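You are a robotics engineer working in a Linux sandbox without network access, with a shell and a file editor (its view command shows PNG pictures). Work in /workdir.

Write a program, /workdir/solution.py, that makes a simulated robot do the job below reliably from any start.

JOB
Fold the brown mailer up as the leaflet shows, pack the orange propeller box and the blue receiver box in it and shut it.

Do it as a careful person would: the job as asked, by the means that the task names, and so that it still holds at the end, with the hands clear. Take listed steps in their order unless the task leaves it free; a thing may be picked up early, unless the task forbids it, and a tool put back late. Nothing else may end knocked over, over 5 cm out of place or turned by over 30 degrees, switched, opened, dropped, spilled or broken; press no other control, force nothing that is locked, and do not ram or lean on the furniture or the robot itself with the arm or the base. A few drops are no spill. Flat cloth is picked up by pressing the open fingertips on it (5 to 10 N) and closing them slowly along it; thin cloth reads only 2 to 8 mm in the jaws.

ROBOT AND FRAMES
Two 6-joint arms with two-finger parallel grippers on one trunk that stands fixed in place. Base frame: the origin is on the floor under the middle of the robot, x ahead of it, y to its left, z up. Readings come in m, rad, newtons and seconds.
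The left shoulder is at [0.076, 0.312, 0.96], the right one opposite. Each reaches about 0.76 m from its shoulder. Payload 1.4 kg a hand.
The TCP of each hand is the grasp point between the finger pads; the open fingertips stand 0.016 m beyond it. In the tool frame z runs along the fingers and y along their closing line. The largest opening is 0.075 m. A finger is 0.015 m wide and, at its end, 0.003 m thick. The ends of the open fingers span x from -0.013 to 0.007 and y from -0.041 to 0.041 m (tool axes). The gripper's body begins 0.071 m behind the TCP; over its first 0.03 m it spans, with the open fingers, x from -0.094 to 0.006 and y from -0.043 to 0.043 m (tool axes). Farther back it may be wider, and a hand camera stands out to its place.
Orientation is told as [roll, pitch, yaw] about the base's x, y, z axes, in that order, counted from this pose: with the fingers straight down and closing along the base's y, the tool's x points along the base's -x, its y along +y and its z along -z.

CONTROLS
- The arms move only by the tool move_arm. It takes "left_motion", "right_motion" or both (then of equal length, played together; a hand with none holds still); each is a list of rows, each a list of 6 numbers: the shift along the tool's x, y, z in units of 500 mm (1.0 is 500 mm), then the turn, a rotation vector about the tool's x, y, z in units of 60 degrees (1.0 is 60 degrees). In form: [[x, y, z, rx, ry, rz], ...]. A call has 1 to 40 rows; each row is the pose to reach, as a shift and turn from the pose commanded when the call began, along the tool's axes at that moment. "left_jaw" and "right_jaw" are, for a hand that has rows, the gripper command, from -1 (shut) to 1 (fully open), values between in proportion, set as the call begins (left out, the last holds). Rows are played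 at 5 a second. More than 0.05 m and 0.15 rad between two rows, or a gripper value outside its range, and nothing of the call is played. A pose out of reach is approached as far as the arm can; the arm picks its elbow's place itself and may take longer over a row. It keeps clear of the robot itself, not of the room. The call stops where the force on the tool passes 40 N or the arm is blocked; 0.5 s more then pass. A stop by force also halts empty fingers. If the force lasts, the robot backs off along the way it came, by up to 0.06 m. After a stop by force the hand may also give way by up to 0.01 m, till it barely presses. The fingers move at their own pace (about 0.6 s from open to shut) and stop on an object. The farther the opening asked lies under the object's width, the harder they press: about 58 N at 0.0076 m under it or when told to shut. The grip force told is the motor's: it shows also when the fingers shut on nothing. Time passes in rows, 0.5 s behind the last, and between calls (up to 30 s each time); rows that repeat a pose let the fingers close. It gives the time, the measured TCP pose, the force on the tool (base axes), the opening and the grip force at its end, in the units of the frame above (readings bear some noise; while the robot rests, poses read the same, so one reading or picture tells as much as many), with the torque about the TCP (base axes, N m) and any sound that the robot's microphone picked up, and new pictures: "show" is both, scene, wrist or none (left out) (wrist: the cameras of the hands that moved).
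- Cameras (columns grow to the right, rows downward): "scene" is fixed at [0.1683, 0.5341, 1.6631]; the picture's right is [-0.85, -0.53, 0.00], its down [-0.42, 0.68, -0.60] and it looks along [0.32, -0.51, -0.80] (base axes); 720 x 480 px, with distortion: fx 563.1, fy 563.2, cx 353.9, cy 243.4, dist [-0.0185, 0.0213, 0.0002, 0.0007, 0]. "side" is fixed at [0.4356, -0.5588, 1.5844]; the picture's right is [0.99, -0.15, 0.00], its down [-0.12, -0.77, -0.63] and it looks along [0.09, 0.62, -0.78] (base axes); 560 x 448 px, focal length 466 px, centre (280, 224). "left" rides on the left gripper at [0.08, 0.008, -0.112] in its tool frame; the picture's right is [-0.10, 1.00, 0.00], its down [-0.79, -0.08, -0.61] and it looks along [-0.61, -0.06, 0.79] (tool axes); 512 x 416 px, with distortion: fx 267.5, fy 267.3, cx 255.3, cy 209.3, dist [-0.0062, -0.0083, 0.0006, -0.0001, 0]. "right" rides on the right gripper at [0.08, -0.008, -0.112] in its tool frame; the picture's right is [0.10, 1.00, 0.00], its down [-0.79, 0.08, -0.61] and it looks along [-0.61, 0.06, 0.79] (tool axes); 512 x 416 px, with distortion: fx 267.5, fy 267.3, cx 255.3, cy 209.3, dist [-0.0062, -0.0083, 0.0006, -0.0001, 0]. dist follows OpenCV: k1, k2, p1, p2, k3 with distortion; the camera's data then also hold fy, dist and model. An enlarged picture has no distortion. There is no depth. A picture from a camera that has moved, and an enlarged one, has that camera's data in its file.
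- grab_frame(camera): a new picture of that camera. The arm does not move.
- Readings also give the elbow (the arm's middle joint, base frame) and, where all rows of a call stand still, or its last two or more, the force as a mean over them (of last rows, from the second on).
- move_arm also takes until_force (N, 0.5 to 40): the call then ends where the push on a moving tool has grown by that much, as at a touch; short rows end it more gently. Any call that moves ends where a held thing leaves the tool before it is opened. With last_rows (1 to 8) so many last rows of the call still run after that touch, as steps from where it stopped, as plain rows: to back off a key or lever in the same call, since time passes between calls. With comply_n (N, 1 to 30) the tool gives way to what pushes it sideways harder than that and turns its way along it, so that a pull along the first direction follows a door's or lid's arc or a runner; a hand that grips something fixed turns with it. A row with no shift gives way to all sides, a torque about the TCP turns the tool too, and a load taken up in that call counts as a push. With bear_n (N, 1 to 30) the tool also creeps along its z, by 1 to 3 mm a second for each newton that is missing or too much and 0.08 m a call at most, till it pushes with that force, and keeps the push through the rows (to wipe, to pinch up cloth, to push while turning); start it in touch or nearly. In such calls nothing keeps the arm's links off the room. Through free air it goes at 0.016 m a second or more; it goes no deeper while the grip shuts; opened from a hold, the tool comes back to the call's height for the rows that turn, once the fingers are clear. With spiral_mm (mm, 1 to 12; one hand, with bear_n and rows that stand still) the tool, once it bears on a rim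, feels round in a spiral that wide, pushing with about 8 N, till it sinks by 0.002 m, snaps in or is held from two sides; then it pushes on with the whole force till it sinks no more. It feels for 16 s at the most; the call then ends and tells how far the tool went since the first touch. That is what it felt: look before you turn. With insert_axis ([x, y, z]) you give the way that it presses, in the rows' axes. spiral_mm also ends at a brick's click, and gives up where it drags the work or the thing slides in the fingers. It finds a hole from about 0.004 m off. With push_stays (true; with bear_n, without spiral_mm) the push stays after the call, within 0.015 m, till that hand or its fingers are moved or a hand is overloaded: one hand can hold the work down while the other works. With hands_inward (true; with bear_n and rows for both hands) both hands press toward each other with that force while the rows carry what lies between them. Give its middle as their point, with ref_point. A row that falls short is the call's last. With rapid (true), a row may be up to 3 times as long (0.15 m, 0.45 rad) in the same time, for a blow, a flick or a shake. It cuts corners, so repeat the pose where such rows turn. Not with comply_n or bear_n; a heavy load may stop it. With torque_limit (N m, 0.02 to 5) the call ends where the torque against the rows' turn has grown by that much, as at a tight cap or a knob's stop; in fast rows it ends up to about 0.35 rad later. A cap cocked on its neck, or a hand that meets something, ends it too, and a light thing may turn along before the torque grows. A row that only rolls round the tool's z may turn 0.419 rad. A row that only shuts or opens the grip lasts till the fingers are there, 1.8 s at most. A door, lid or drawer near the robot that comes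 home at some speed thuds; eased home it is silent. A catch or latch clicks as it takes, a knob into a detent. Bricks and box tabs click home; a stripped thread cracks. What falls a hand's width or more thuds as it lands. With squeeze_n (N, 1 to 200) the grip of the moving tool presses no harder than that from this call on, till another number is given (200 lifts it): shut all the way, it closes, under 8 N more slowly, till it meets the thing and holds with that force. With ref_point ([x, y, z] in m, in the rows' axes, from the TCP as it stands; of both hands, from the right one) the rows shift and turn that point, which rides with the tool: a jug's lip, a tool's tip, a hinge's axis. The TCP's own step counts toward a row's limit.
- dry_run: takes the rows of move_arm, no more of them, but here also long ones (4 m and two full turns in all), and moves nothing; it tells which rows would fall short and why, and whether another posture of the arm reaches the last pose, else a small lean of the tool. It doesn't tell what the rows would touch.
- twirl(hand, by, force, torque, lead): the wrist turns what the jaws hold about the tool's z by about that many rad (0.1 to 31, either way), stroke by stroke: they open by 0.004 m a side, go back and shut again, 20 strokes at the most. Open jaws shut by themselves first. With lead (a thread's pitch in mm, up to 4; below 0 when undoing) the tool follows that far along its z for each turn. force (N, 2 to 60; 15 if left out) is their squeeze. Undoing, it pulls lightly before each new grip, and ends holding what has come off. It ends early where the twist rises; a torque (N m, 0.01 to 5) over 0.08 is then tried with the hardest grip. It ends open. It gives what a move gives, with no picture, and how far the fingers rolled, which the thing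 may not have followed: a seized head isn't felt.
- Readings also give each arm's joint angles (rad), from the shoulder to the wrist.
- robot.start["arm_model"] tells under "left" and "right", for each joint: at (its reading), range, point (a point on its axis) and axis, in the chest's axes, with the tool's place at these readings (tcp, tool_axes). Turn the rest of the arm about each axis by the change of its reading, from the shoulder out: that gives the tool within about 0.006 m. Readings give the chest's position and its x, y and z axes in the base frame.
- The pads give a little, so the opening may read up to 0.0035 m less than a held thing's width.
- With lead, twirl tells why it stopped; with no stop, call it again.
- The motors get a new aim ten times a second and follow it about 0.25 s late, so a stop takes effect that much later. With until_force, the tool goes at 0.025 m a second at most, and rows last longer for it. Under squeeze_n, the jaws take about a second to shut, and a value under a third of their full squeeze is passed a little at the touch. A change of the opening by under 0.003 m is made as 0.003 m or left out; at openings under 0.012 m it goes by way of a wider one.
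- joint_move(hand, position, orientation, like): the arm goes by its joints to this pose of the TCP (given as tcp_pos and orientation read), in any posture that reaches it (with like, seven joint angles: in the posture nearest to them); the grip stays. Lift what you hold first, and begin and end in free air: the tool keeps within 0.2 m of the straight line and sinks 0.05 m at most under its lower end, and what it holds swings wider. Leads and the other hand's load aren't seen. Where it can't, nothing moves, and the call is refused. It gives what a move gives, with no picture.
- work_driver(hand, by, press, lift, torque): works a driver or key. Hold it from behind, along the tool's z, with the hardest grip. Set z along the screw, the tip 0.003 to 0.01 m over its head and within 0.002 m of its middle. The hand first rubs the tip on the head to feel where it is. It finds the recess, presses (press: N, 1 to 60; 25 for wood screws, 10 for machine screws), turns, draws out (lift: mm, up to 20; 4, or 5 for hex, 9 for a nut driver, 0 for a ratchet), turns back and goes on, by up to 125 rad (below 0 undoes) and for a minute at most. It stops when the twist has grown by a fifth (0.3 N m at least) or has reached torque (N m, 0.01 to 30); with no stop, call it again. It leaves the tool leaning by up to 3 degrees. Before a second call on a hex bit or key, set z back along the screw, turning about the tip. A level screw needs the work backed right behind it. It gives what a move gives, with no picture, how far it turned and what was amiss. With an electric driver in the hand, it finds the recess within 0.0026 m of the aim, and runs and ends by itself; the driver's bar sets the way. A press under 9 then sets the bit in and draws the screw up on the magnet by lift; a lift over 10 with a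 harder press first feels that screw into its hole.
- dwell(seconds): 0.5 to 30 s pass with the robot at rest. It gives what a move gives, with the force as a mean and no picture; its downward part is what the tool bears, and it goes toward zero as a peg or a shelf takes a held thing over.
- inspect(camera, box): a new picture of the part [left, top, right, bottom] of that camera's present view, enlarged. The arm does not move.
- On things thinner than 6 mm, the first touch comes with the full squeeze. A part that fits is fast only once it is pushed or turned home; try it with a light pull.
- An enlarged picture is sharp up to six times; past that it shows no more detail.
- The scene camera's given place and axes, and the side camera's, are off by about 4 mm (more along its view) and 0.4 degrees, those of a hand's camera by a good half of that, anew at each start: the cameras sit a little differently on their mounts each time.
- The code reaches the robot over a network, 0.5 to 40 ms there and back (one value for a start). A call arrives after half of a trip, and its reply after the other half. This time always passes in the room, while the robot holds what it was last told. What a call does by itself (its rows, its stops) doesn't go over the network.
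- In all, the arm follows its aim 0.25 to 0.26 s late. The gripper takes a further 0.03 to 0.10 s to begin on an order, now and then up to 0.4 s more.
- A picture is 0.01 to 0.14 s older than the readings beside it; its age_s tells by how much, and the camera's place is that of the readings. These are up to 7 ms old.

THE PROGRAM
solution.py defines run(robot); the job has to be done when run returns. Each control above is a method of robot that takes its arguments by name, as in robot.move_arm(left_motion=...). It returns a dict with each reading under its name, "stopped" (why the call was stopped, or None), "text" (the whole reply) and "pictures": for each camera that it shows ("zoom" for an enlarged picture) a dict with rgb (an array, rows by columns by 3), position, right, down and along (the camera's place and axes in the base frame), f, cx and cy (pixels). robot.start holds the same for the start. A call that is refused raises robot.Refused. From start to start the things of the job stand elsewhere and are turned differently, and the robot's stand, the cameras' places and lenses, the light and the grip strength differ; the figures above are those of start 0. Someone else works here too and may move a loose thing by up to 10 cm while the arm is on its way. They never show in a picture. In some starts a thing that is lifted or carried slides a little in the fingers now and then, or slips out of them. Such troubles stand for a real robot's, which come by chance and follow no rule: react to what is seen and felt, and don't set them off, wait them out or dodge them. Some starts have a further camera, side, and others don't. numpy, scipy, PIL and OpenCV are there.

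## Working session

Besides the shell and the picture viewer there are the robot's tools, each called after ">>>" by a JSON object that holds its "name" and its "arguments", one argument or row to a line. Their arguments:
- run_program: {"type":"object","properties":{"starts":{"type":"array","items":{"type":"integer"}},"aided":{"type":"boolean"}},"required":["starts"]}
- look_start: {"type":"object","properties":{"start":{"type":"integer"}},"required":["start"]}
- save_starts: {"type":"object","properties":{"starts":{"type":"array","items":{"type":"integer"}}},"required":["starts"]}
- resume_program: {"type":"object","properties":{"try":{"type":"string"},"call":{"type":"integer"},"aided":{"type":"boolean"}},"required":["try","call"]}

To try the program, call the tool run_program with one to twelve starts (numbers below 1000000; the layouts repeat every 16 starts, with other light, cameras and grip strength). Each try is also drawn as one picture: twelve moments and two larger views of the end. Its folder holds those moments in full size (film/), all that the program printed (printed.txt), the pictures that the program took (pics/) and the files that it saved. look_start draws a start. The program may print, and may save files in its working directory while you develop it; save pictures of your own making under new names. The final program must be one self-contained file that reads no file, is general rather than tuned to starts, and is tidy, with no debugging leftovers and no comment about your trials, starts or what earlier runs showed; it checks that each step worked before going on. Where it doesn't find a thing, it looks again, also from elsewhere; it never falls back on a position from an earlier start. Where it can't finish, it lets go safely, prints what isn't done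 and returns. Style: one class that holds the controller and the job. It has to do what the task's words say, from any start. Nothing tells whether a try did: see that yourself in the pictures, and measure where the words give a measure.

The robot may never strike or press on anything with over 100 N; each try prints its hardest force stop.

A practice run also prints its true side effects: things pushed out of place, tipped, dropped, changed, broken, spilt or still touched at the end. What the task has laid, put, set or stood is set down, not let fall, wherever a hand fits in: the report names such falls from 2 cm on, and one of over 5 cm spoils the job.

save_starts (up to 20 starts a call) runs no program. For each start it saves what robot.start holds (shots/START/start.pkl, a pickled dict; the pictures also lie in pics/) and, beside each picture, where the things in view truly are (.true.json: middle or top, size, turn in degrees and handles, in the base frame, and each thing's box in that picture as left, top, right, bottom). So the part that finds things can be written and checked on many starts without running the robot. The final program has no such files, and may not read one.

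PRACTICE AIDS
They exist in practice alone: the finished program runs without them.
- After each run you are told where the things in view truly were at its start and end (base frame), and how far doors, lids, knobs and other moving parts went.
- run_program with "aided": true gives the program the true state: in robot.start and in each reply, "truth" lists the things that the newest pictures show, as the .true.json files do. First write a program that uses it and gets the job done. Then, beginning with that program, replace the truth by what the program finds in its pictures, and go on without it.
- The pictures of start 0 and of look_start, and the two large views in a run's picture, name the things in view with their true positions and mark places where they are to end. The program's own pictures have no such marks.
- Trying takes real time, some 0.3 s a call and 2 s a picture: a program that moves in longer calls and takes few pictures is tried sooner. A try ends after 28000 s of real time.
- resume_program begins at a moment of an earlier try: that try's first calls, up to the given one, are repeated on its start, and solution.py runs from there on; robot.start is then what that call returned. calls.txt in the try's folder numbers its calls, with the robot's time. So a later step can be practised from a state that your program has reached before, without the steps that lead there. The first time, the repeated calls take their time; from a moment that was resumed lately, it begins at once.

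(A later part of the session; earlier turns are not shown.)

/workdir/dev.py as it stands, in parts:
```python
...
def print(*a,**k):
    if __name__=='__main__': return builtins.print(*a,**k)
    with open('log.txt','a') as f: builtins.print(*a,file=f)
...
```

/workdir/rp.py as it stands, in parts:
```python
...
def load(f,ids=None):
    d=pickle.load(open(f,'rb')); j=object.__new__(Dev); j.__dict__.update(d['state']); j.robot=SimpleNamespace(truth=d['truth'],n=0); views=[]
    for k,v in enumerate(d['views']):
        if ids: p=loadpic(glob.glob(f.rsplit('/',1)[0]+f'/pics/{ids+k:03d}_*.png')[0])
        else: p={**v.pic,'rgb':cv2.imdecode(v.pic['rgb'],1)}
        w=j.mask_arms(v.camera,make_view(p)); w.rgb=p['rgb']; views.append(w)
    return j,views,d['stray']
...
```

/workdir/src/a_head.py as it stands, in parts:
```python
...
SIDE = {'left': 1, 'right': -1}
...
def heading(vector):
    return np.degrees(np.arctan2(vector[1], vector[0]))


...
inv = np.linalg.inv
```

```bash
cd /workdir; cat src/h_shut.py; cat dev.py; cat x.py x1.py; cat sm.sh lg.sh ed.py
```

```text
    # ---------------------------------------------------------------- shutting

    def on_tuck(self, hand, lid, tuck, tilt, along=36):
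        point = apply(panel_frames({**self.fold, 'lid': lid, 'tuck': tuck})['tuck'], [-SIDE[hand] * 18, 207.7 + along, 0])
        return self.at(point, 90 + 90 * SIDE[hand], 44, -SIDE[hand] * tilt)

    def hold_lid(self, hand):
        """Pinch the tuck flap, stand the lid nearly upright and bear on it. The open fingers first bring the flap into line
        with themselves by the lid's slack, or the pinch would drag the mailer."""
        lid, tuck = self.fold['lid'], self.fold['tuck']
        tilt = max(np.maximum(np.linspace(min(15, tuck), 15, 4), lid + tuck),
                   key=lambda tilt: min(0.15, self.reachable(hand, [shift(z=40) @ self.on_tuck(hand, lid, tuck, tilt)])))
        start = self.on_tuck(hand, lid, tuck, tilt)
        self.travel({hand: shift(z=40) @ start}, {hand: 50})
        self.move(hand, start, self.on_tuck(hand, tilt - tuck, tuck, tilt), pace=10)
        self.move(hand, jaw=0, rest=6, squeeze_n=50)
        self.say('pinched',hand[0],['lid','tuck'],((0,60,110),130))
        steps = np.linspace([tilt - tuck, tilt], [-4, max(28, tilt)], 5)
        self.move(hand, *[shift(z=-2.5) @ self.on_tuck(hand, lid, tilt - lid, tilt) for lid, tilt in steps], pace=6)
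        self.say('stood',hand[0],['lid','tuck'],((0,60,110),130))
        self.press(hand, 9, 12)
        self.say('borne',hand[0],['lid','tuck'],((0,60,110),130))
        self.expect('lid', -6, 8)
        self.expect('tuck', max(28, tilt) + 8, 10)
        self.look(OTHER[hand])

    def fold_wing(self, hand, last):
        wing = hand + ' wing'

        def pose(angle, behind=6):
            x, y, z = apply(panel_frames({**self.fold, wing: angle})[wing], [-SIDE[hand] * 116, 165, -behind])
            return self.beside(hand, [abs(x), y, z], np.interp(angle, [0, 70], [14, 28]), 47)

        first = self.fold[wing] - 3
        start = pose(first, 22)
        self.travel({hand: start @ shift(z=-40)}, {hand: 0})
        P=[wing,'lid','tuck']; Z=((0,60,110),130)
        self.move(hand, start, *map(pose, np.linspace(first, last, 18)), pace=8, rest=2)
        self.robot.dwell(seconds=8)
        self.move(hand, *map(pose, np.linspace(last, 60, 10)), pose(60) @ shift(z=-50), pace=10)
        self.say('wing off','',P,Z)
        self.expect(wing, 88, 35)

    def free_lid(self, hand):
        self.move(hand, shift(z=1) @ self.tip(hand), jaw=50, rest=4, squeeze_n=200)
        self.move(hand, shift(z=15) @ self.aim[hand] @ shift(z=-40))
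        self.expect('lid', min(-17, self.fold['lid']), 9)
        self.expect('tuck', self.fold['tuck'], 12)

    def bend_tuck(self, hand):
        """Turn the pinched tuck flap down against the lid."""
        lid, tilt = self.fold['lid'], self.fold['lid'] + self.fold['tuck']
        steps = [(lid + k * (-25 - lid), tilt + k * (72 - tilt)) for k in np.linspace(0, 1, 12)]
        self.move(hand, *[shift(z=-4) @ self.on_tuck(hand, lid, tilt - lid, tilt) for lid, tilt in steps], pace=7)
        self.say('bent',hand[0],['lid','tuck'],((0,60,110),130))
        self.robot.dwell(seconds=5)
        self.move(hand, *[shift(z=-2) @ self.on_tuck(hand, -22, tilt + 22, tilt) for tilt in (66, 58, 50, 42)], pace=7)
        self.expect('lid', -23, 8)
        self.expect('tuck', 56, 12)

    def astride(self, hand, along, lid, tuck, tilt, width, clear=2.5):
        """A hand whose fingers straddle the tuck flap's crease. The front fingertip is on the flap, `along` from the crease,
        or, where that is negative, the rear one is on the lid."""
        point = apply(panel_frames({**self.fold, 'lid': lid, 'tuck': tuck})['tuck' if along > 0 else 'lid'], [0, 207.7 + along, -clear])
        return self.at(point + np.sign(along) * width / 2 * np.array([0, cos(tilt), sin(tilt)]), 90 + 90 * SIDE[hand], 19, -SIDE[hand] * tilt)

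    def bow_tuck(self, hand):
        """Bow the tuck flap down under the front fingertip. The lid leans forward meanwhile as far as its spring lets it."""
        P=['lid','tuck']; Z=((0,20,90),130)
        lid, tuck = self.fold['lid'], self.fold['tuck']
        start = self.astride(hand, 43, lid, tuck, 15, 60, 14)
        keys = np.maximum([[lid, tuck, 15], [10, 60, 12], [22, 76, 6], [27, 92, -2], [26, 106, -10]], [lid, tuck, -10])
        self.travel({hand: shift(z=20) @ start}, {hand: 60})
        self.move(hand, start, *[self.astride(hand, 43, *angles, 60) for pair in zip(keys, keys[1:]) for angles in np.linspace(*pair, 5)],
                  pace=7, rest=2)
        self.say('bow',hand[0],P,Z)
        self.sight_lid(hand, keys[-1, 0] + 2, 102, 10)

    def wedge_tuck(self, hand, goal=116):
        """Take the bowed flap and the lid between the fingers as a wedge. The flap is bent no farther than it must be to pass
        the front wall, for only its spring keeps the lid shut."""
        P=['lid','tuck']; Z=((0,20,90),130)
        lid, tuck, along = self.fold['lid'], self.fold['tuck'], self.fingertip_on(hand, 'tuck')
        self.say('along %.0f'%along)
        offset = shift(*self.aim[hand][:3, 3] - self.astride(hand, along, lid, tuck, -10, 60)[:3, 3])
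        for angle, jaw in np.linspace([tuck, 60], [goal, along * sin(goal) / sin(60) + 3], 5)[1:]:
            self.move(hand, offset @ self.astride(hand, along, lid - 2, angle, -10, jaw), jaw=jaw, pace=5)
        self.say('wedged',hand[0],P,Z)

    def sight_lid(self, hand, lid, tuck, doubt):
        self.expect('lid', lid, doubt)
        self.expect('tuck', tuck, doubt)
        self.look(OTHER[hand])

    def fingertip_on(self, hand, panel):
        """How far beyond the tuck flap's crease the front fingertip lies on the flap, or the rear one on the lid."""
        finger = [0, SIDE[hand] * self.opening(hand) / (2 if panel == 'lid' else -2), 0]
        return apply(inv(self.mailer @ panel_frames(self.fold)[panel]) @ self.tip(hand), finger)[1] - 207.7

    def swing_lid(self, hand, last):
        """Swing the wedged lid about its crease. The wedge tends to creep out of the fingers, so they take it up first."""
        def lid_at(angle):
            return self.mailer @ panel_frames({**self.fold, 'lid': angle})['lid']

        P=['lid','tuck']; Z=((0,20,90),130)
        first, tuck = self.fold['lid'], self.fold['tuck']
        if tuck < 111:
            self.move(hand, jaw=self.opening(hand) - 3 - (111 - tuck) / 2, rest=2)
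        grip = inv(lid_at(first)) @ self.aim[hand]
        self.move(hand, *[lid_at(lid) @ shift(y=(first - lid) / 25) @ grip for lid in np.linspace(first, last, 6)], pace=6, rest=2)
        self.say('swung',hand[0],P,Z)
        self.sight_lid(hand, last - 2, max(112, tuck - 4), 8)

    def lay_lid(self, hand):
        """Let the tuck flap go behind the front wall, and lay the lid down with the rear fingertip."""
        P=['lid','tuck']; Z=((0,20,90),130)
        along, width = self.fingertip_on(hand, 'lid'), self.opening(hand)
        for lid, tilt, wider in ((73, 28, 6), (78, 14, 16), (84, 4, 24), (88, 0, 24)):
            self.move(hand, self.astride(hand, along, lid, 0, tilt, width + wider, 4), jaw=width + wider, pace=6)
            self.say(lid,hand[0],P,Z)
        self.rise(hand, 40)
        self.say('laid',hand[0],P,Z)
        self.expect('lid', 84, 10, 50)
        self.expect('tuck', 94, 8, 68)

    def press_lid(self, hand):
        P=['lid','tuck']; Z=((0,20,90),130)
        poses = [self.astride(hand, -18, lid, 0, 0, 0) for lid in np.linspace(self.fold['lid'] - 8, 88, 5)]
        self.travel({hand: shift(z=15) @ poses[0]}, {hand: 0})
        self.move(hand, *poses, pace=5)
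        self.press(hand, 11, 12)
        self.say('pressed',hand[0],P,Z)
        self.robot.dwell(seconds=10)
        self.rise(hand, 40)
        self.say('off',hand[0],P,Z)
        self.expect('lid', 90, 6, 79)
        self.expect('tuck', 89, 4, 98)
# ---- development harness
import pickle, base64, zlib, time
from scipy.spatial import cKDTree
np.set_printoptions(precision=1,suppress=True,linewidth=200)
class Proxy:
    def __init__(s,r,n=0): s.dry=0; s._r=r; s.n=n; s.start=r.start; s.Refused=r.Refused; s.truth={}; s.note(r.start)
    def note(s,o):
        for t in o.get('truth',[]) if isinstance(o,dict) else []: s.truth[t['name']]=t
    def __getattr__(s,k):
        f=getattr(s._r,k)
        def g(**kw):
            if k=='move_arm' and getattr(s,'dry',0):
                t=s._r.dry_run(**{a:b for a,b in kw.items() if a.endswith('motion')})['text']; s.n+=1
                if 'short' in t and 'no row' not in t.lower(): print('DRY',s.n,'gap',round(s.dry),t[:150])
            s.n+=1; o=f(**kw); s.note(o)
            if k in('inspect','grab_frame'): s.pic=o['pictures']['zoom' if k=='inspect' else kw['camera']]
            if k=='move_arm':
                if o['stopped']: print('STOP',s.n,o['stopped'][:150])
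                elif not o['text'].startswith('time_s'): print('NOTE',s.n,o['text'].split('time_s')[0][:250])
                for w in ('click','thud','crack','sound'):
                    if w in o['text']: i=o['text'].find(w); print('SOUND',s.n,o['text'][max(0,i-30):i+50].replace('\n',' ')); break
            return o
        return g
def _i(v): return ','.join(str(round(float(x))) for x in v)
def tname(n):
    return 'brown mailer '+{'front':'front wall','back':'back wall','tuck':'tuck flap'}.get(n,n).replace('outer','outer wall').replace('inner','inner wall').replace(' top',' wall top').replace('wing','lid wing')
def _box(lo,hi,st):
    g=[np.linspace(a,b,max(2,int(np.ceil((b-a)/st))+1)) for a,b in zip(lo,hi)]
    P=np.stack(np.meshgrid(*g,indexing='ij'),-1).reshape(-1,3); return P[((P==lo)|(P==hi)).any(1)]
def _cyl(a,b,r,st):
    a,b=np.array(a,float),np.array(b,float); d=b-a; L=np.linalg.norm(d); d/=L
    u=np.cross(d,[.3,.5,.81]); u/=np.linalg.norm(u); v=np.cross(d,u); t=np.linspace(0,2*np.pi,int(2*np.pi*r/st)+1)[:-1]
    ring=np.outer(np.cos(t),u)+np.outer(np.sin(t),v)
    return np.vstack([a+d*s+ring*r for s in np.linspace(0,L,int(L/st)+2)]+[a+ring[::2]*r/2,b+ring[::2]*r/2,[a,b]])
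def _fing():
    P=[]
    for d in np.r_[0,3,7,np.arange(12,85,6)]:
        x0=np.interp(d,[0,16,40,58,68,72,90],[-8,-20,-40,-60,-90,-95,-95]); x1=np.interp(d,[0,30],[4.5,6]); t=np.interp(d,[0,30,75,90],[3,9.5,25,25])
        for x in np.linspace(x0,x1,int((x1-x0)/7)+2):
            tt=3+(t-3)*np.clip((x-x0)/(-20-x0+1e-9),.45,1) if x<-20 else t
            P+=[(x,0,-d),(x,tt,-d)]+([(x,tt/2,-d)] if tt>10 and x in(x0,x1) else [])
    return np.array(P)
_F=_fing()
_B={sg:np.vstack([_box([-94,-43,-101],[6,43,-87],10),_cyl([-48,0,-101],[-48,0,-206],30,11),_box([-104,-15,-128],[-80,15,-91],10),_box([-15,-6+8*sg,-135],[66,6+8*sg,-123],12),_box([66,-13+8*sg,-146],[97,13+8*sg,-115],10)]) for sg in(1,-1)}
def cloud(j,h,T,w,arm=True):
    P=apply(T,np.vstack([_F+[0,w/2,0],(_F+[0,w/2,0])*[1,-1,1],_B[SIDE[h]]]))
    if not arm: return P
    S,E,G,W,_=j.links(h,j.solve(h,T)[0]); y=S[:3,1]; A=lambda F,*p:apply(F,p)
    return np.vstack([P,_cyl(A(G,25,0,-74),A(G,90,0,-74),33,14),_cyl(A(G,35,0,-44),G[:3,3],30,16),_cyl(G[:3,3]-y*42,G[:3,3]+y*42,36,16),_cyl(G[:3,3],A(E,-60,0,0),36,20),_cyl(E[:3,3]-y*50,E[:3,3]+y*50,50,22)])
PANELS={n:(a,b,c,np.c_[o,np.zeros(len(o))]) for n,(a,b,c,o) in mailer_panels().items()}
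def pframes(ang):
    T={}
    for n,(par,c,a,_) in PANELS.items():
        H=turn('z',a)@shift(c); T[n]=shift(z=.75) if par is None else T[par]@H@turn('y',-ang.get(n,0))@inv(H)
    return T
def polydist(P,poly):
    a=poly[:,:2]; b=np.roll(a,-1,0); d=b-a; v=P[:,None,:2]-a
    t=np.clip((v*d).sum(-1)/(d*d).sum(-1),0,1); e=np.linalg.norm(v-t[...,None]*d,axis=-1).min(1)
    cr=((a[:,1]>P[:,None,1])!=(b[:,1]>P[:,None,1]))&(v[...,0]<v[...,1]*d[:,0]/(d[:,1]+1e-12))
    return np.hypot(np.where(cr.sum(1)%2,0,e),P[:,2])
def shelfgap(P):
    e=np.stack([P[:,0]-172,P[:,2]-155],1); return (np.linalg.norm(np.maximum(e,0),axis=1)+np.minimum(e.max(1),0)).min()
def cardgap(j,P,ang,lim=12):
    T=pframes(ang); g={n:polydist(apply(inv(j.mailer@T[n]),P),PANELS[n][3]).min() for n in PANELS}
    return {n:round(float(v)) for n,v in g.items() if v<lim}
class Dev(MailerJob):
    AIDED=True; CHECK=True
    def play(s,paths,jaws=None,**o):
        if s.CHECK:
            n=max(map(len,paths.values())); w={h:(jaws or {}).get(h,s.opening(h)) for h in SIDE}; lo=dict(gap=999,shelf=999,slack=9)
            for i in sorted({*range(0,n,3),n-1}):
                T={h:paths[h][min(i,len(paths[h])-1)] if h in paths else s.aim[h] for h in SIDE}
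                P={h:cloud(s,h,T[h],w[h]) for h in SIDE}
                lo['gap']=min(lo['gap'],cKDTree(P['left']).query(P['right'][::2],distance_upper_bound=60)[0].min())
                for h in paths: lo['shelf']=min(lo['shelf'],shelfgap(P[h])); lo['slack']=min(lo['slack'],s.joints_for(h,T[h])[1])
            s.robot.dry=lo['gap']<45 and lo['gap']
            if lo['gap']<12 or lo['shelf']<3 or lo['slack']<.02: print('WARN',s.robot.n+1,list(paths),{k:round(float(v),2) for k,v in lo.items()})
        r=MailerJob.play(s,paths,jaws,**o)
        for h in paths:
            e=s.tip(h)[:3,3]-s.aim[h][:3,3]
            if np.linalg.norm(e)>20 and len(paths[h])>1 and paths[h][-1] is paths[h][-2]: print('FAR',s.robot.n,h,e,np.round(s.reply[h+'_force']))
        return r
    def usecal(s,st):
        for h in SIDE:
            c=CAL[st,h]; tool=shift(z=-16)@twist(np.r_[np.array(c['tp'])*1000,c['tr']])@shift(z=16)
            s.error[h]=np.r_[c['off'],c['sag'],untwist(tool),np.array(c['bp'])*1000,c['br']]; s.aim[h]=s.true_pose(h,s.command[h])
    def zoom(s,p=(0,0,30),half=150,cam=None):
        cam=cam or getattr(s,'CAM','scene'); pics=s.__dict__.setdefault('_pics',{})
        if cam not in pics: pics[cam]={k:v for k,v in s.robot.grab_frame(camera=cam)['pictures'][cam].items() if k!='rgb'}
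        c=pics[cam]; d=(apply(s.mailer,p)+[0,0,740])/1000-c['position']; z=d@c['along']; u,v=c['f']*(d@c['right'])/z+c['cx'],c['f']*(d@c['down'])/z+c['cy']; r=c['f']*half/1000/z
        W,H=(720,480) if cam=='scene' else (560,448)
        return s.robot.inspect(camera=cam,box=[int(max(0,u-r)),int(max(0,v-r)),int(min(W,u+r)),int(min(H,v+r))])
    def true_state(s):
        t=s.robot.truth; m=t['brown mailer']
        return shift(m['centre'][0]*1000,m['centre'][1]*1000)@turn('z',m['yaw']),{n:t[tname(n)]['now'] if tname(n) in t else 0. for n in PANELS}
    def true_boxes(s):
        for n,k in (('orange','orange propeller box'),('blue','blue receiver box')):
            t=s.robot.truth[k]; s.box[n]=shift(t['centre'][0]*1000,t['centre'][1]*1000,t['foot_top_z'][0]*1000-740)@turn('z',t['yaw'])
    def boxes(s):
        keep=dict(s.box); s.true_boxes(); M=s.true_state()[0]
        print({n:(_i((inv(M)@b)[:3,3]),round(heading((inv(M)@b)[:,0]))) for n,b in s.box.items()}); s.box=keep
    def cheat(s,*a,**k):
        s.zoom(*a,**k); s.mailer,s.fold=s.true_state()
    def say(s,tag,hands='',parts=(),pic=None):
        if not getattr(s,'VERB',0): return
        if pic is not None: s.zoom(*pic)
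        out=[s.robot.n,tag]
        for h in SIDE:
            if h[0] in hands:
                p=s.local_tip(h)[:3,3]; out+=[h[0],_i(p),'e',_i(p-(inv(s.mailer)@s.aim[h])[:3,3]),'F',_i(s.mailer[:3,:3].T@s.reply[h+'_force']),'w',round(s.opening(h))]
        if parts and 'brown mailer' in s.robot.truth:
            M,f=s.true_state(); D=inv(s.mailer)@M; out+=['|',_i([f[n] for n in parts]),'|',_i([*D[:2,3],heading(D[:,0]),s.robot.truth['brown mailer']['tilt']])]
        for n,k in (('orange','orange propeller box'),('blue','blue receiver box')):
            if str(tag).endswith(n) and k in s.robot.truth: t=s.robot.truth[k]; out+=['box',_i(apply(inv(s.tip('left' if hands=='l' else 'right')),np.array(t['centre'])*1000-[0,0,740])),'tilt',t.get('tilt')]
        print(*out)
    def check(s,name):
        d={k:v for k,v in s.__dict__.items() if k not in('robot','reply','start','fixed')}; d['_fixed']={c:_strip(v) for c,v in s.fixed.items()}; d['_shape']={c:v.free.shape for c,v in s.fixed.items()}; d['_n']=s.robot.n; d['_reply']={k:v for k,v in s.reply.items() if k not in('pictures','truth','text')}; d['_truth']=s.robot.truth
        pickle.dump(d,open(f'ck_{name}.pkl','wb')); print('CK',name,s.robot.n,'t',s.reply['time_s'])
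def begin(robot,cls=None):
    if not CK: return (cls or Dev)(Proxy(robot))
    j=object.__new__(cls or Dev); j.robot=Proxy(robot); j.reply=robot.dwell(seconds=.5); restore(j,pickle.loads(zlib.decompress(base64.b64decode(CK[min(CK,key=lambda t:abs(t+.6-j.reply['time_s']))])))); j.robot.n+=1; return j
def restore(j,d):
    j.robot.n=d.pop('_n'); j.robot.truth=d.pop('_truth'); j.fixed=d.pop('_fixed'); last=d.pop('_reply')
    if 'left_tcp_pos' not in j.reply: j.reply=last
    for c,sh in d.pop('_shape').items(): j.fixed[c].light=j.fixed[c].free=np.ones(sh,np.float32)
    j.__dict__.update(d)
def _strip(v): return SimpleNamespace(**{k:x for k,x in v.__dict__.items() if k in('camera','given','pose','focal','centre','call','pic')})
def _see(s,*a):
    v=MailerJob.see(s,*a); v.call=s.robot.n; p=s.robot.pic; v.pic={**p,'rgb':cv2.imencode('.jpg',p['rgb'],[cv2.IMWRITE_JPEG_QUALITY,94,cv2.IMWRITE_JPEG_SAMPLING_FACTOR,cv2.IMWRITE_JPEG_SAMPLING_FACTOR_444])[1]}; return v
def _note(s,kind,*a):
    t=s.robot.truth
    if kind=='box':
        name,score,found=a; k={'orange':'orange propeller box','blue':'blue receiver box'}[name]; o=[]
        if k in t: o=[s.box[name][:2,3]-np.array(t[k]['centre'][:2])*1000,round(wrap(heading(s.box[name][:,0])-t[k]['yaw'],180))]
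        print(s.robot.n,'box',name,'%.2f %.2f'%(score,found),*o)
    if kind=='interrupted': print(s.robot.n,'INTERRUPTED',a[0],[f'{f.name}:{f.lineno}' for f in traceback.extract_tb(a[0].__traceback__)][1:6])
    if kind=='packed': print(s.robot.n,'packed',a[0],_i(np.array(a[1])*100))
    if kind=='sight': s.__dict__.setdefault('_q',[]).append(f'{a[0].camera[:2]}{a[1]*100:.0f}')
    if kind=='cal':
        print('sights',len(s._q),'worst',sorted(s._q,key=lambda q:q[2:])[:3]); s._q=[]
        pickle.dump(dict(sights=[(_strip(v),p,w) for v,p,w in a[0]],apexes=a[1],mailer=s.mailer,mat=s.mat,seat=s.seat,skew=s.skew,truth=t),open('cal_%d.pkl'%s.robot.n,'wb'))
    if kind=='look':
        views,stray,fit=a; found,pose,fold=fit.found,fit.pose,fit.fold; o=[]
        d={k:v for k,v in s.__dict__.items() if k not in('robot','fixed')}; d['reply']={k:v for k,v in s.reply.items() if k not in('pictures','truth','text')}
        pickle.dump(dict(state=d,views=[_strip(v) for v in views],stray=stray,truth=t),open('look_%d.pkl'%s.robot.n,'wb'))
        if 'brown mailer' in t:
            M,f=s.true_state(); D=inv(M)@pose; e={n:round(fold[n]-f[n]) for n in f if abs(fold[n]-f[n])>(8 if 'ear' in n else 5)}
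            o=[D[:2,3],round(heading(D[:,0])),e or '']
        if np.hypot(*fit.values[:2])>9 and stray<10 or abs(fit.values[2])>3.5 and stray<10: print(s.robot.n,'moved',_i(fit.values[:3]),[f.name for f in traceback.extract_stack()[-5:-2]])
        if not getattr(s,'QUIET',0) or found<.4 or stray==45 or o and (o[2] or np.abs(o[0]-s.__dict__.setdefault('_off',o[0])).max()>3): print(s.robot.n,'look',''.join(v.camera[1] for v in views),'%.2f'%found,*o)
Dev.see=_see; Dev.note=_note
STAGES=['prepare','clear_way','raise_front','raise_back','fold_ears','raise_sides','roll_sides','pack','fold_wings','fold_tuck','shut']
import builtins,traceback
def print(*a,**k):
    if __name__=='__main__': return builtins.print(*a,**k)
    with open('log.txt','a') as f: builtins.print(*a,file=f)
def stages(j,first=0,last=11):
    s=None
    try:
        for s in STAGES[first:last]:
            j.work_through(getattr(j,s)); j.check(s)
            if s in STAGES[7:10]: j.boxes()
        if last==11: j.park(*SIDE)
        builtins.print('OK')
    except RuntimeError as e: print('UNFINISHED',e); builtins.print('UNFINISHED',s,e)
    except Exception: print(traceback.format_exc()); builtins.print('CRASH',s,traceback.format_exc()[-300:])
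    print({n.replace('left ','L').replace('right ','R'):round(v) for n,v in j.true_state()[1].items() if abs(v)>2})
def run(robot):
    j=begin(robot); j.VERB=1; j.QUIET=1; stages(j)
def run(robot):
    j=begin(robot); j.VERB=1; j.QUIET=1; j.CAM='side'; stages(j,7,8)
# sm.sh run : short summary of the notable log lines
for d in /workdir/runs/$1*; do echo "== $(basename $d) $(grep '^CK' $d/log.txt | awk '{printf "%s ", $3}')"; grep -E "INTERR|WARN|STOP|FAR|NOTE|DRY|UNFIN|Trace" $d/log.txt | grep -v "left the tool" | cut -c1-170; tail -1 $d/log.txt | tr -d "'{}" | tr ',' '\n' | awk -F: '{if ($2<87||$2>93) printf "%s:%s ",$1,$2}'; grep '^{.*blue' $d/log.txt | tail -1; done
# lg.sh run_startN [from-ck] [to-ck]
for d in /workdir/runs/$1*; do echo "== $(basename $d)"; if [ -n "$2" ] && grep -q "CK $2" $d/log.txt; then sed -n "/CK $2/,/CK ${3:-zzz}/p" $d/log.txt; else sed -n "1,/CK ${3:-zzz}/p" $d/log.txt; fi | sed "s/left /L/g; s/right /R/g; s/'//g" | cut -c1-150; done
def sub(f,a,b):
    s=open(f).read(); assert s.count(a)==1,(f,a,s.count(a)); open(f,'w').write(s.replace(a,b))
A,B,C,V,F,G,H,Y=('/workdir/src/'+n+'.py' for n in 'a_head b_card c_motion d_vision f_steps g_pack h_shut y_job'.split())
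```

```bash
cd /workdir; cat src/b_card.py; cat rp.py
```

```text
def mailer_panels():
    """The blank as name: (parent, distance of the crease from the middle, heading away from the crease, outline)."""
    def whole(half):
        return half + [(-x, y) for x, y in half[::-1]]

    panels = {
        'floor': (None, 0, 0, whole([(86, -51), (86, 51)])),
        'front': ('floor', 51, -90, whole([(5.2, -99.2), (9.1, -103), (10.5, -108.2), (84, -108.2), (84, -51)])),
        'back': ('floor', 51, 90, whole([(84, 51), (84, 108)])),
        'lid': ('back', 108, 90, whole([(78, 108), (78, 207.7)])),
        'tuck': ('lid', 207.7, 90, whole([(74, 207.7), (74, 238), (72.3, 247), (67.5, 254), (60.5, 259), (52, 260.5)]))}
    ear = [(83.4, 53), (127, 53), (130.5, 57), (130.5, 91.5), (106, 106), (83.4, 107)]
    wing = [(77.4, 110), (92, 114), (100, 120), (110, 130), (120, 142.5), (127, 154), (127, 187), (77.4, 204.5)]
    for end, sign, away in (('left ', -1, 180), ('right ', 1, 0)):
        for name, parent, crease, outline in (
                ('front ear', 'front', 83.4, [(x, -y) for x, y in ear[::-1]]),
                ('back ear', 'back', 83.4, ear),
                ('outer', 'floor', 86, [(86, -52), (142.8, -52), (142.8, 52), (86, 52)]),
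                ('top', end + 'outer', 142.8, [(142.8, -49.3), (147.5, -49.3), (147.5, 49.3), (142.8, 49.3)]),
                ('inner', end + 'top', 147.5, [(147.5, -49.3), (203.6, -46.3), (203.6, 46.3), (147.5, 49.3)]),
                ('wing', 'lid', 77.4, wing)):
            panels[end + name] = (parent, crease, away, [(sign * x, y) for x, y in outline[::sign]])
    return panels


def box_panels(size):
    """A small box as a sheet of the same kind: its top, with four sides to be folded down."""
    x, y, height = size / [2, 2, 1] - CARD / 2
    panels = {'top': (None, 0, 0, [(x, -y), (x, y), (-x, y), (-x, -y)])}
    for away, near, half in ((0, x, y), (90, y, x), (180, x, y), (270, y, x)):
        side = [(near, -half, 0), (near + height, -half, 0), (near + height, half, 0), (near, half, 0)]
        panels[away] = ('top', near, away, apply(turn('z', away), side)[:, :2])
    return panels


def make_sheet(panels):
    """A foldable sheet: its creases, a map of its panels at 1 mm, and close-set points along their outlines."""
    creases = {name: turn('z', away) @ shift(distance) for name, (_, distance, away, _) in panels.items()}
    chart, rings, cut, hinged = np.full((600, 600), -1, np.int32), [], [], []
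    for number, (name, (parent, *_, corners)) in enumerate(panels.items()):
        corners = np.c_[corners, np.zeros(len(corners))]
        cv2.fillPoly(chart, [np.round(corners[:, :2] + 300).astype(np.int32)], number)
        ring = np.vstack([np.linspace(a, b, 1 + int(np.linalg.norm(b - a) / 7), endpoint=False)
                          for a, b in zip(corners, np.roll(corners, -1, 0))])
        middles = (ring + np.roll(ring, -1, 0)) / 2
        on = {other: np.abs(apply(inv(creases[other]), middles)[:, 0]) < 0.7
              for other in panels if panels[other][0] == name or parent and other == name}
        rings.append(ring)
        cut.append(~np.any(list(on.values()), 0))
        hinged.append(on.get(name, np.zeros(len(ring), bool)))
    rows = np.split(np.arange(sum(map(len, rings))), np.cumsum([len(ring) for ring in rings])[:-1])
    return SimpleNamespace(
        parents={name: panel[0] for name, panel in panels.items()}, creases={name: (c, inv(c)) for name, c in creases.items()},
        chart=chart, points=np.vstack(rings), rows=rows, following=np.concatenate([np.roll(row, -1) for row in rows]),
        panel=np.repeat(np.arange(len(rows)), [len(row) for row in rows]), cut=np.concatenate(cut), hinged=np.concatenate(hinged))


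BLANK = make_sheet(mailer_panels())
FLAT = dict.fromkeys(BLANK.parents, 0.0)
BOXES = {'orange': np.array([110.0, 38, 17]), 'blue': np.array([66.0, 46, 17])}
BOX_SHEETS = {name: make_sheet(box_panels(size)) for name, size in BOXES.items()}


def panel_frames(fold, sheet=BLANK):
    """For each panel, the pose that takes its middle plane from the flat sheet to its place at these fold angles."""
    frames = {}
    for name, parent in sheet.parents.items():
        crease, back = sheet.creases[name]
        frames[name] = frames[parent] @ crease @ turn('y', -fold[name]) @ back if parent else shift(z=CARD / 2)
    return frames


def make_view(picture):
    """A picture without distortion as logarithmic brightness and hues, with its lens and its camera's given pose."""
    focal, centre = np.array([picture['f'], picture.get('fy', picture['f'])]), np.array([picture['cx'], picture['cy']])
    lens = np.array([[focal[0], 0, centre[0]], [0, focal[1], centre[1]], [0, 0, 1]])
    maps = cv2.initUndistortRectifyMap(lens, np.array(picture.get('dist', [0.0] * 5), float), None, lens,
                                       picture['rgb'].shape[1::-1], cv2.CV_32FC1)
    rgb = cv2.remap(picture['rgb'].astype(np.float32), *maps, cv2.INTER_LINEAR, borderMode=cv2.BORDER_REPLICATE)
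    red, green, blue = np.log(cv2.GaussianBlur(rgb, (0, 0), 0.7) + 12).transpose(2, 0, 1)
    pose = shift(*np.array(picture['position']) * 1000 - [0, 0, TABLE_HEIGHT])
    pose[:3, :3] = Rotation.from_matrix(np.c_[picture['right'], picture['down'], picture['along']]).as_matrix()
    return SimpleNamespace(focal=focal, centre=centre, given=pose, pose=pose, free=np.ones(red.shape, np.float32),
                           light=(red + green + blue) / 3, warmth=red - blue - 0.05, green=green - (red + blue) / 2)


def project(view, points):
    local = (np.asarray(points, float) - view.pose[:3, 3]) @ view.pose[:3, :3]
    return local[..., :2] / np.maximum(local[..., 2:], 20) * view.focal + view.centre


def on_table(view, pixels, height=0.0):
    """Where the rays through the pixels meet a level plane."""
    rays = np.insert((pixels - view.centre) / view.focal, 2, 1, -1) @ view.pose[:3, :3].T
    return view.pose[:3, 3] + rays * (height - view.pose[2, 3]) / np.minimum(rays[..., 2:], -1e-3)


def sample(image, pixels):
    return cv2.remap(image, pixels.astype(np.float32).reshape(-1, pixels.shape[-2], 2), None, cv2.INTER_LINEAR).reshape(pixels.shape[:-1])


def plan(views, feature, height=0.0):
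    """The views' mean of a feature over the table, as seen from above; zero where none of them sees it."""
    points, total, weights = np.insert(PLAN, 2, height, -1), 0, 0.05
    for view in views:
        pixels = project(view, points)
        weight = sample(view.free, pixels)
        total, weights = total + weight * sample(feature(view), pixels), weights + weight
    return (total / weights).astype(np.float32)


def search(image, outline, border, step):
    """The pose at which an outline (a map at 1 mm) is best filled, and its border best left empty, in a plan image; and
    how well, up to 1."""
    outline = np.uint8(outline)
    ring = cv2.dilate(outline, np.ones((2 * border + 1,) * 2)) - outline
    weights = (outline / outline.sum() - ring / ring.sum()).astype(np.float32) * 8
    span = np.arange(-1, 1.01, 1 / np.ceil(np.hypot(*np.argwhere(ring).T - 300).max() / 4))
    offsets = np.stack(np.meshgrid(*[span * (len(span) - 1) * 2] * 2, indexing='ij'), -1)
    best = -1, None
    for yaw in range(0, 360, step):
        template = sample(weights, offsets @ turn('z', yaw)[:2, :2] + 300)
        _, score, _, (column, row) = cv2.minMaxLoc(cv2.filter2D(image, -1, template, borderType=cv2.BORDER_CONSTANT))
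        best = max(best, (score, shift(*PLAN[row, column]) @ turn('z', yaw)), key=lambda choice: choice[0])
    return best[::-1]


def colour_of(thing, view):
    """How much each pixel has the colour of the mailer, the mat or a box, from -1 to 1. The blue box is bluer than the mat,
    and the orange one redder than card, which is itself redder in the shade."""
    red_over_green, green_over_blue = view.warmth / 2 - view.green, view.warmth / 2 + view.green
    mat = np.minimum((-view.warmth - 0.15) / 0.08, (0.03 - green_over_blue) / 0.05)
    margins = {'mailer': [view.warmth / 0.25],
               'mat': [mat],
               'blue': [(np.median(np.append(green_over_blue[mat > 0], -0.17)) - green_over_blue - 0.125) / 0.08],
               'orange': [(red_over_green - np.interp(np.exp(view.light), [90, 145], [0.46, 0.22])) / 0.08, (green_over_blue - 0.4) / 0.12]}
    return np.clip(np.min(margins[thing], 0), -1, 1)


def finger_apex(image, guess):
    """The topmost point of the dark finger near a pixel."""
    left, top = np.round(guess).astype(int) - 20
    patch = cv2.resize(image[top:top + 44, left:left + 41], None, fx=4, fy=4, interpolation=cv2.INTER_CUBIC)
    labels = cv2.connectedComponents(np.uint8(patch < np.percentile(patch, [3, 55]).mean()))[1]
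    rows, columns = np.nonzero(labels == np.bincount(labels[labels > 0]).argmax())
    end = rows < rows.min() + 16
    return np.array([columns[end].mean() - 1.5, rows.min() - 2]) / 4 + [left, top]


def draw(view, sheet, pose, fold):
    """The outlines of a folded sheet in a view: their corners' pixels, and for the pieces between them the middle, the
    outward direction and a weight, which is zero where no edge would show."""
    frames = pose @ np.array(list(panel_frames(fold, sheet).values()))
    turns, places = frames[:, :3, :3], frames[:, :3, 3]
    eyes = np.einsum('fji,fj->fi', turns, view.pose[:3, 3] - places)
    facing = np.sign(eyes[:, 2])
    points = sheet.points + np.outer(facing[sheet.panel], [0, 0, CARD / 2])
    points = np.einsum('nij,nj->ni', turns[sheet.panel], points) + places[sheet.panel]
    local = ((points + points[sheet.following]) / 2 - places[:, None]) @ turns
    behind, pieces = np.nonzero(local[..., 2] * facing[:, None] < -CARD)
    eye, end = eyes[behind], local[behind, pieces]
    hits = np.clip(eye[:, :2] + (end - eye)[:, :2] * eye[:, 2:] / (eye - end)[:, 2:] + 300.5, 0, 599).astype(int)
    shown = sheet.cut | sheet.hinged & (np.abs([fold[name] for name in sheet.parents]) > 35)[sheet.panel]
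    shown[pieces[sheet.chart[hits[:, 1], hits[:, 0]] == behind]] = False
    corners = project(view, points)
    way, middles = corners[sheet.following] - corners, (corners[sheet.following] + corners) / 2
    length = np.hypot(*way.T) + 1e-6
    outward = way[:, ::-1] * [-1, 1] * (facing[sheet.panel] / length)[:, None]
    return corners, middles, outward, shown * np.minimum(length / 6, 1) * (sample(view.free, middles) > 0.99)


def track(views, sheet, shape, doubt, pairs=()):
    """Fit a sheet to the views. `shape` gives its pose and fold angles from values that are expected to lie within `doubt`
    of zero; `pairs` of them are also tried against each other. Each view's `match` image tells how much a pixel speaks
    for the sheet (1) or against it (-1).
    Returns the values, their information matrix, the share of the outline that was found, and a score by which fits to
    the same views compare."""
    def coarse_score(values):
        score = -0.3 * np.sum((values / doubt) ** 2)
        for view, (cover, edges) in zip(views, maps):
            corners, middles, outward, weight = draw(view, sheet, *shape(values))
            mask = np.zeros(cover.shape, np.uint8)
            for row in sheet.rows:
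                cv2.fillPoly(mask, [np.clip(corners[row] * 4 - 6, -3e4, 3e4).astype(np.int32)], 1, shift=4)
            column, row = (np.round(middles[weight > 0]) // 2).astype(int).T
            slant = np.round(np.arctan2(*outward[weight > 0].T[::-1]) * 8 / np.pi).astype(int) % 8
            crowd = np.maximum(1 - cdist(middles[weight > 0], middles[weight > 0]) / 9, 0) @ weight[weight > 0]
            score += cover[mask > 0].sum() + weight[weight > 0] / np.maximum(crowd / 1.5, 1) @ edges[slant, row, column]
        return score

    def coarse_maps(view):
        slopes = np.array([[cv2.Sobel(image, -1, *order) / 4 for order in ((1, 0), (0, 1))] for image in (view.light, view.warmth)])
        across = np.array([np.linalg.norm(slopes[:, 0] * cos(slant) + slopes[:, 1] * sin(slant), axis=0) for slant in np.arange(8) * 22.5])
        edges = np.minimum(np.maximum(across - np.roll(across, 4, 0), 0) / 0.16, 1).astype(np.float32)
        edges = [cv2.GaussianBlur(cv2.dilate(edge, np.ones((3, 3))), (0, 0), 1.6)[::2, ::2] - 0.3 for edge in edges]
        return cv2.blur(view.match * view.free, (4, 4))[2::4, 2::4] / 6, np.array(edges)

    def find_edges(view, values, reach):
        _, middles, outward, weight = draw(view, sheet, *shape(values))
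        steps = np.arange(-reach - 2.5, reach + 2.6, 0.5)
        lines = middles[:, None] + outward[:, None] * steps[:, None]
        light, warmth, match, free = (sample(image, lines) for image in (view.light, view.warmth, view.colour, view.free))
        strength = np.hypot(light[:, 7:-3] - light[:, 3:-7], warmth[:, 7:-3] - warmth[:, 3:-7])
        strength *= (match[:, :-10] > 0.25) * (free[:, 10:] > 0.99)
        steps = steps[5:-5]
        best = (np.minimum(strength, 0.3 + strength / 5) * np.exp(-0.5 * (steps / reach) ** 2)).argmax(1)
        near = strength ** 4 * (np.abs(steps - steps[best, None]) < 1.6)
        offset = near @ steps / (near.sum(1) + 1e-12)
        return middles + outward * offset[:, None], outward, weight, np.clip((strength[np.arange(len(best)), best] - 0.05) / 0.15, 0, 1)

    def misses(values):
        return np.concatenate([((draw(view, sheet, *shape(values))[1] - pixels) * outward).sum(1)
                               for view, (pixels, outward, *_) in zip(views, found)])

    maps, values, units = [coarse_maps(view) for view in views], np.zeros(len(doubt)), np.eye(len(doubt))
    ways = [*(units * doubt), *((units[a] - units[b]) * min(doubt[a], doubt[b]) for a, b in pairs)]
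    for span, count in ((2.5, 13), (1.2, 9), (0.5, 7), (0.2, 7)):
        for way in ways:
            if span * way.max() > 3.2:
                values = max((values + way * step for step in np.linspace(-span, span, count)), key=coarse_score)
    for reach in (9, 6, 4, 3, 2, 2):
        found = [find_edges(view, values, reach) for view in views]
        weight, strength = (np.concatenate([edges[k] for edges in found]) for k in (2, 3))
        miss = misses(values)
        slope = np.array([misses(values + 0.05 * unit) - miss for unit in units]).T / 0.05
        step = np.zeros(len(doubt))
        for _ in range(5):
            trust = weight * strength / (1 + ((miss + slope @ step) / (reach / 3)) ** 2) / 4
            information = slope.T * trust @ slope + np.diag(doubt ** -2.0)
            step = -np.linalg.solve(information, slope.T @ (trust * miss) + values / doubt ** 2)
        values = values + step
    return SimpleNamespace(values=values, information=information, found=4 * trust.sum() / (weight.sum() + 10), score=coarse_score(values))


exec(open('off.py').read())
from util import loadpic,sheet as csheet
import time,json
def looks(run): return sorted(glob.glob(f'runs/{run}*/look_*.pkl'),key=lambda f:(f.split('/')[1],int(f.split('_')[-1][:-4])))
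def load(f,ids=None):
    d=pickle.load(open(f,'rb')); j=object.__new__(Dev); j.__dict__.update(d['state']); j.robot=SimpleNamespace(truth=d['truth'],n=0); views=[]
    for k,v in enumerate(d['views']):
        if ids: p=loadpic(glob.glob(f.rsplit('/',1)[0]+f'/pics/{ids+k:03d}_*.png')[0])
        else: p={**v.pic,'rgb':cv2.imdecode(v.pic['rgb'],1)}
        w=j.mask_arms(v.camera,make_view(p)); w.rgb=p['rgb']; views.append(w)
    return j,views,d['stray']
def errs(j,pose,fold,lim=3.5):
    M,f=j.true_state(); D=inv(M)@pose
    return D[:2,3],round(heading(D[:,0])),{n.replace('left ','L').replace('right ','R'):(round(fold[n]),round(f[n])) for n in f if abs(fold[n]-f[n])>lim}
def show(views,pose,fold,sheet=BLANK,px=700,path='v/a.png'):
    ims=[]
    for v in views:
        im=(v.rgb*(.55+.45*v.free[...,None])).astype(np.uint8); c,m,o,w=draw(v,sheet,pose,fold)
        for i in np.nonzero(w>0)[0]: cv2.line(im,*[tuple((c[k]*16).astype(int).tolist()) for k in (i,sheet.following[i])],(255,0,0),1,cv2.LINE_AA,4)
        ims.append(cv2.resize(im,None,fx=px/max(im.shape),fy=px/max(im.shape),interpolation=cv2.INTER_AREA))
    csheet(ims,min(len(ims),1400//px),path)
```

```bash
cd /workdir; grep -h FAR runs/08[6-9]*/log.txt | head -30; echo; grep -n -B8 -A3 "STOP.*force" runs/089*37/log.txt | cut -c1-200; echo; grep -n -B12 -A5 "STOP.*force" runs/089*51/log.txt | cut -c1-200; ls runs/089*51 | head -20
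```

```text
FAR 303 right [ -1.2 -18.6  11.6] [ 1. -2.  7.]
FAR 84 left [  3.9 -13.2 -22.6] [-0. -0. -1.]
FAR 230 left [ 2.7 18.9 10.7] [2. 3. 8.]
FAR 67 left [ 25.6 -17.2 -36.1] [ 1.  0. -1.]
FAR 194 right [ -2.8 -18.6   7.4] [ 0. -4.  8.]
FAR 131 left [-4.6 23.4 11.9] [-0.  4. 10.]
FAR 89 left [ 37.5 128.8  17.5] [1. 2. 1.]
FAR 89 right [ 20.5 -38.4  15.4] [ 1.  0. -0.]
FAR 94 left [ 59.4 153.9  51.2] [-0.  0.  1.]
FAR 94 right [ 25.  -43.1  18.8] [-0.  0.  1.]
FAR 96 left [ 53.1 120.3  11.1] [ 1.  1. -1.]
FAR 96 right [ 21.3 -47.2  -7. ] [ 1.  0. -0.]
FAR 549 left [ 11.3  -4.5 -29.3] [ 0. -0. -1.]
FAR 370 left [-2.1 20.6 12.6] [-1.  3.  9.]
FAR 89 left [ 31.5 128.4  19.5] [0. 0. 0.]
FAR 89 right [ 19.  -42.   14.2] [-1. -0. -0.]
FAR 94 left [ 59.  154.6  52.3] [1. 0. 1.]
FAR 94 right [ 23.1 -49.7  18.2] [-1.  0.  1.]
FAR 96 left [ 52.9 121.2  15.6] [ 0.  0. -0.]
FAR 96 right [ 20.2 -51.3  -7.1] [ 1.  0. -1.]
FAR 66 left [ 23.2 -16.5 -35. ] [ 1.  0. -1.]

23-270 look eici 0.63 [2.8 3.8] 0 
24-282 look eici 0.65 [0.1 4.8] 0 
25-296 loosened l -174,-14,14 e -5,1,9 F 1,-3,19 w 54 | 23 | -1,-5,0,0
26-302 look eci 0.57 [0.2 4.5] 0 
27-316 loosened l -174,-16,13 e -5,-1,9 F 0,-4,19 w 55 | 27 | -1,-4,0,0
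28-322 look eci 0.62 [-0.5  4. ] 0 
29-337 loosened r 175,-14,15 e 6,1,10 F 1,-1,16 w 52 | 27 | 1,-5,0,0
30-343 look ici 0.61 [0.3 4.7] 0 
31:STOP 352 stopped in row 1 (right hand): the force on the tool passed its limit at 40 N (the readings are from after the stop); the commanded pose is now the me
32-352 INTERRUPTED a hand has met something ['fold_ears:1475', 'hold_floor:1048', 'hold:931', 'press:574', 'rise:477']
33-361 look eici 0.61 [-0.1  3.9] 0 
34-366 look eici 0.62 [-0.7  3.6] 0 

34-274 look eici 0.63 [3.8 0.5] -1 
35-CK raise_back 274 t 463.1
36-286 look eici 0.62 [2.3 2.9] 0 
37-313 loosened l -174,-15,16 e -5,0,8 F 1,-3,17 w 56 | 19 | -2,-3,0,0
38-335 loosened l -174,-14,17 e -7,1,9 F -1,-3,18 w 54 | 34 | -1,-5,0,0
39-359 loosened r 173,-15,15 e 4,0,12 F -4,-2,21 w 56 | 22 | 1,-4,0,0
40-377 moved -7,5,0 ['fold_ears', 'hold_floor', 'hold']
41-382 ear off | 71,85 | -2,-3,0,0
42-391 ear off | 81,88 | -1,-3,0,0
43-410 ear off | 69,86 | 1,-3,0,0
44-419 ear off | 81,87 | 1,-3,0,0
45-CK fold_ears 423 t 756.5
46:STOP 424 stopped in row 9 (right hand): the force on the tool passed its limit at 40 N (the readings are from after the stop); the commanded pose is now the me
47-424 INTERRUPTED a hand has met something ['raise_sides:1485', 'raise_side:1081', 'travel:558', 'play:1682', 'play:445']
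48-454 up r 85,-5,54 e 3,2,-1 F 2,-1,-3 w 2 | 92,2,1,103,95,81,69 | 3,0,0,0
49-457 bent r 134,-4,32 e -1,3,4 F 1,1,5 w 7 | 33,76,2 | 4,0,0,0
50-460 raised r 133,-34,110 e 0,0,-1 F 0,0,-1 w 40 | 36,37,8,87,86,81,69 | 4,0,0,0
51-479 moved -8,7,0 ['raise_sides', 'hold_floor', 'hold']
cal_53.pkl
calls.txt
ck_clear_way.pkl
ck_fold_ears.pkl
ck_prepare.pkl
ck_raise_back.pkl
ck_raise_front.pkl
ck_raise_sides.pkl
ck_roll_sides.pkl
film
film.png
log.txt
look_104.pkl
look_114.pkl
look_124.pkl
look_135.pkl
look_157.pkl
look_178.pkl
look_189.pkl
look_205.pkl
```

```bash
cd /workdir; grep -n FAR runs/08[6-9]*/log.txt | grep -v "start27\|start43" | cut -c1-120; d=$(ls -d runs/089*51); sed -n '420,428p' $d/calls.txt | cut -c1-420; python - <<'E'
exec(open('rp.py').read())
d=glob.glob('runs/089*51')[0]
o=pickle.load(open(d+'/ck_fold_ears.pkl','rb'))
print({h:(inv(o['mailer'])@o['aim'][h])[:3,3] for h in SIDE}); print(o['fold']); print(o['mailer'][:3,3],heading(o['mailer'][:,0])); print({k:v for k,v in o['_reply'].items() if 'force' in k})
E
```

```text
runs/086_start16/log.txt:27:FAR 303 right [ -1.2 -18.6  11.6] [ 1. -2.  7.]
runs/086_start20/log.txt:8:FAR 84 left [  3.9 -13.2 -22.6] [-0. -0. -1.]
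runs/086_start26/log.txt:22:FAR 230 left [ 2.7 18.9 10.7] [2. 3. 8.]
runs/086_start30/log.txt:5:FAR 67 left [ 25.6 -17.2 -36.1] [ 1.  0. -1.]
runs/088_start23/log.txt:20:FAR 194 right [ -2.8 -18.6   7.4] [ 0. -4.  8.]
runs/088_start25/log.txt:16:FAR 131 left [-4.6 23.4 11.9] [-0.  4. 10.]
runs/088_start31/log.txt:58:FAR 549 left [ 11.3  -4.5 -29.3] [ 0. -0. -1.]
runs/089_start38/log.txt:27:FAR 370 left [-2.1 20.6 12.6] [-1.  3.  9.]
runs/089_start46/log.txt:5:FAR 66 left [ 23.2 -16.5 -35. ] [ 1.  0. -1.]
420 756.5 s move_arm
421 756.5 s grab_frame
422 756.6 s inspect
423 756.6 s inspect
424 763.7 s move_arm
425 765.0 s move_arm
426 767.0 s move_arm
427 768.3 s move_arm
428 770.2 s move_arm
{'left': array([-20.4, -25.1,  -3.5]), 'right': array([144.4, -63.4, 139.1])}
{'floor': 0.0, 'front': np.float64(80.35213936772038), 'back': np.float64(69.08533865140969), 'lid': np.float64(-21.14957691705682), 'tuck': np.float64(10.971199935184671), 'left front ear': np.float64(84.2503728861071), 'left back ear': np.float64(84.25367192747609), 'left outer': 0.0, 'left top': 0.0, 'left inner': np.float64(10.1179543566406), 'left wing': np.float64(-0.0052564371182967015), 'right front ear': np.float64(88.46843384543124), 'right back ear': np.float64(87.37418586325312), 'right outer': 0.0, 'right top': 0.0, 'right inner': np.float64(6.921018863068195), 'right wing': np.float64(-0.05109903159791292)}
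[418.6  49.    0. ] -90.13954903416091
{'left_force': [-3.0, 4.0, 14.6], 'left_finger_force': 41.0, 'right_force': [0.3, -0.1, 0.3], 'right_finger_force': 0.0}
```

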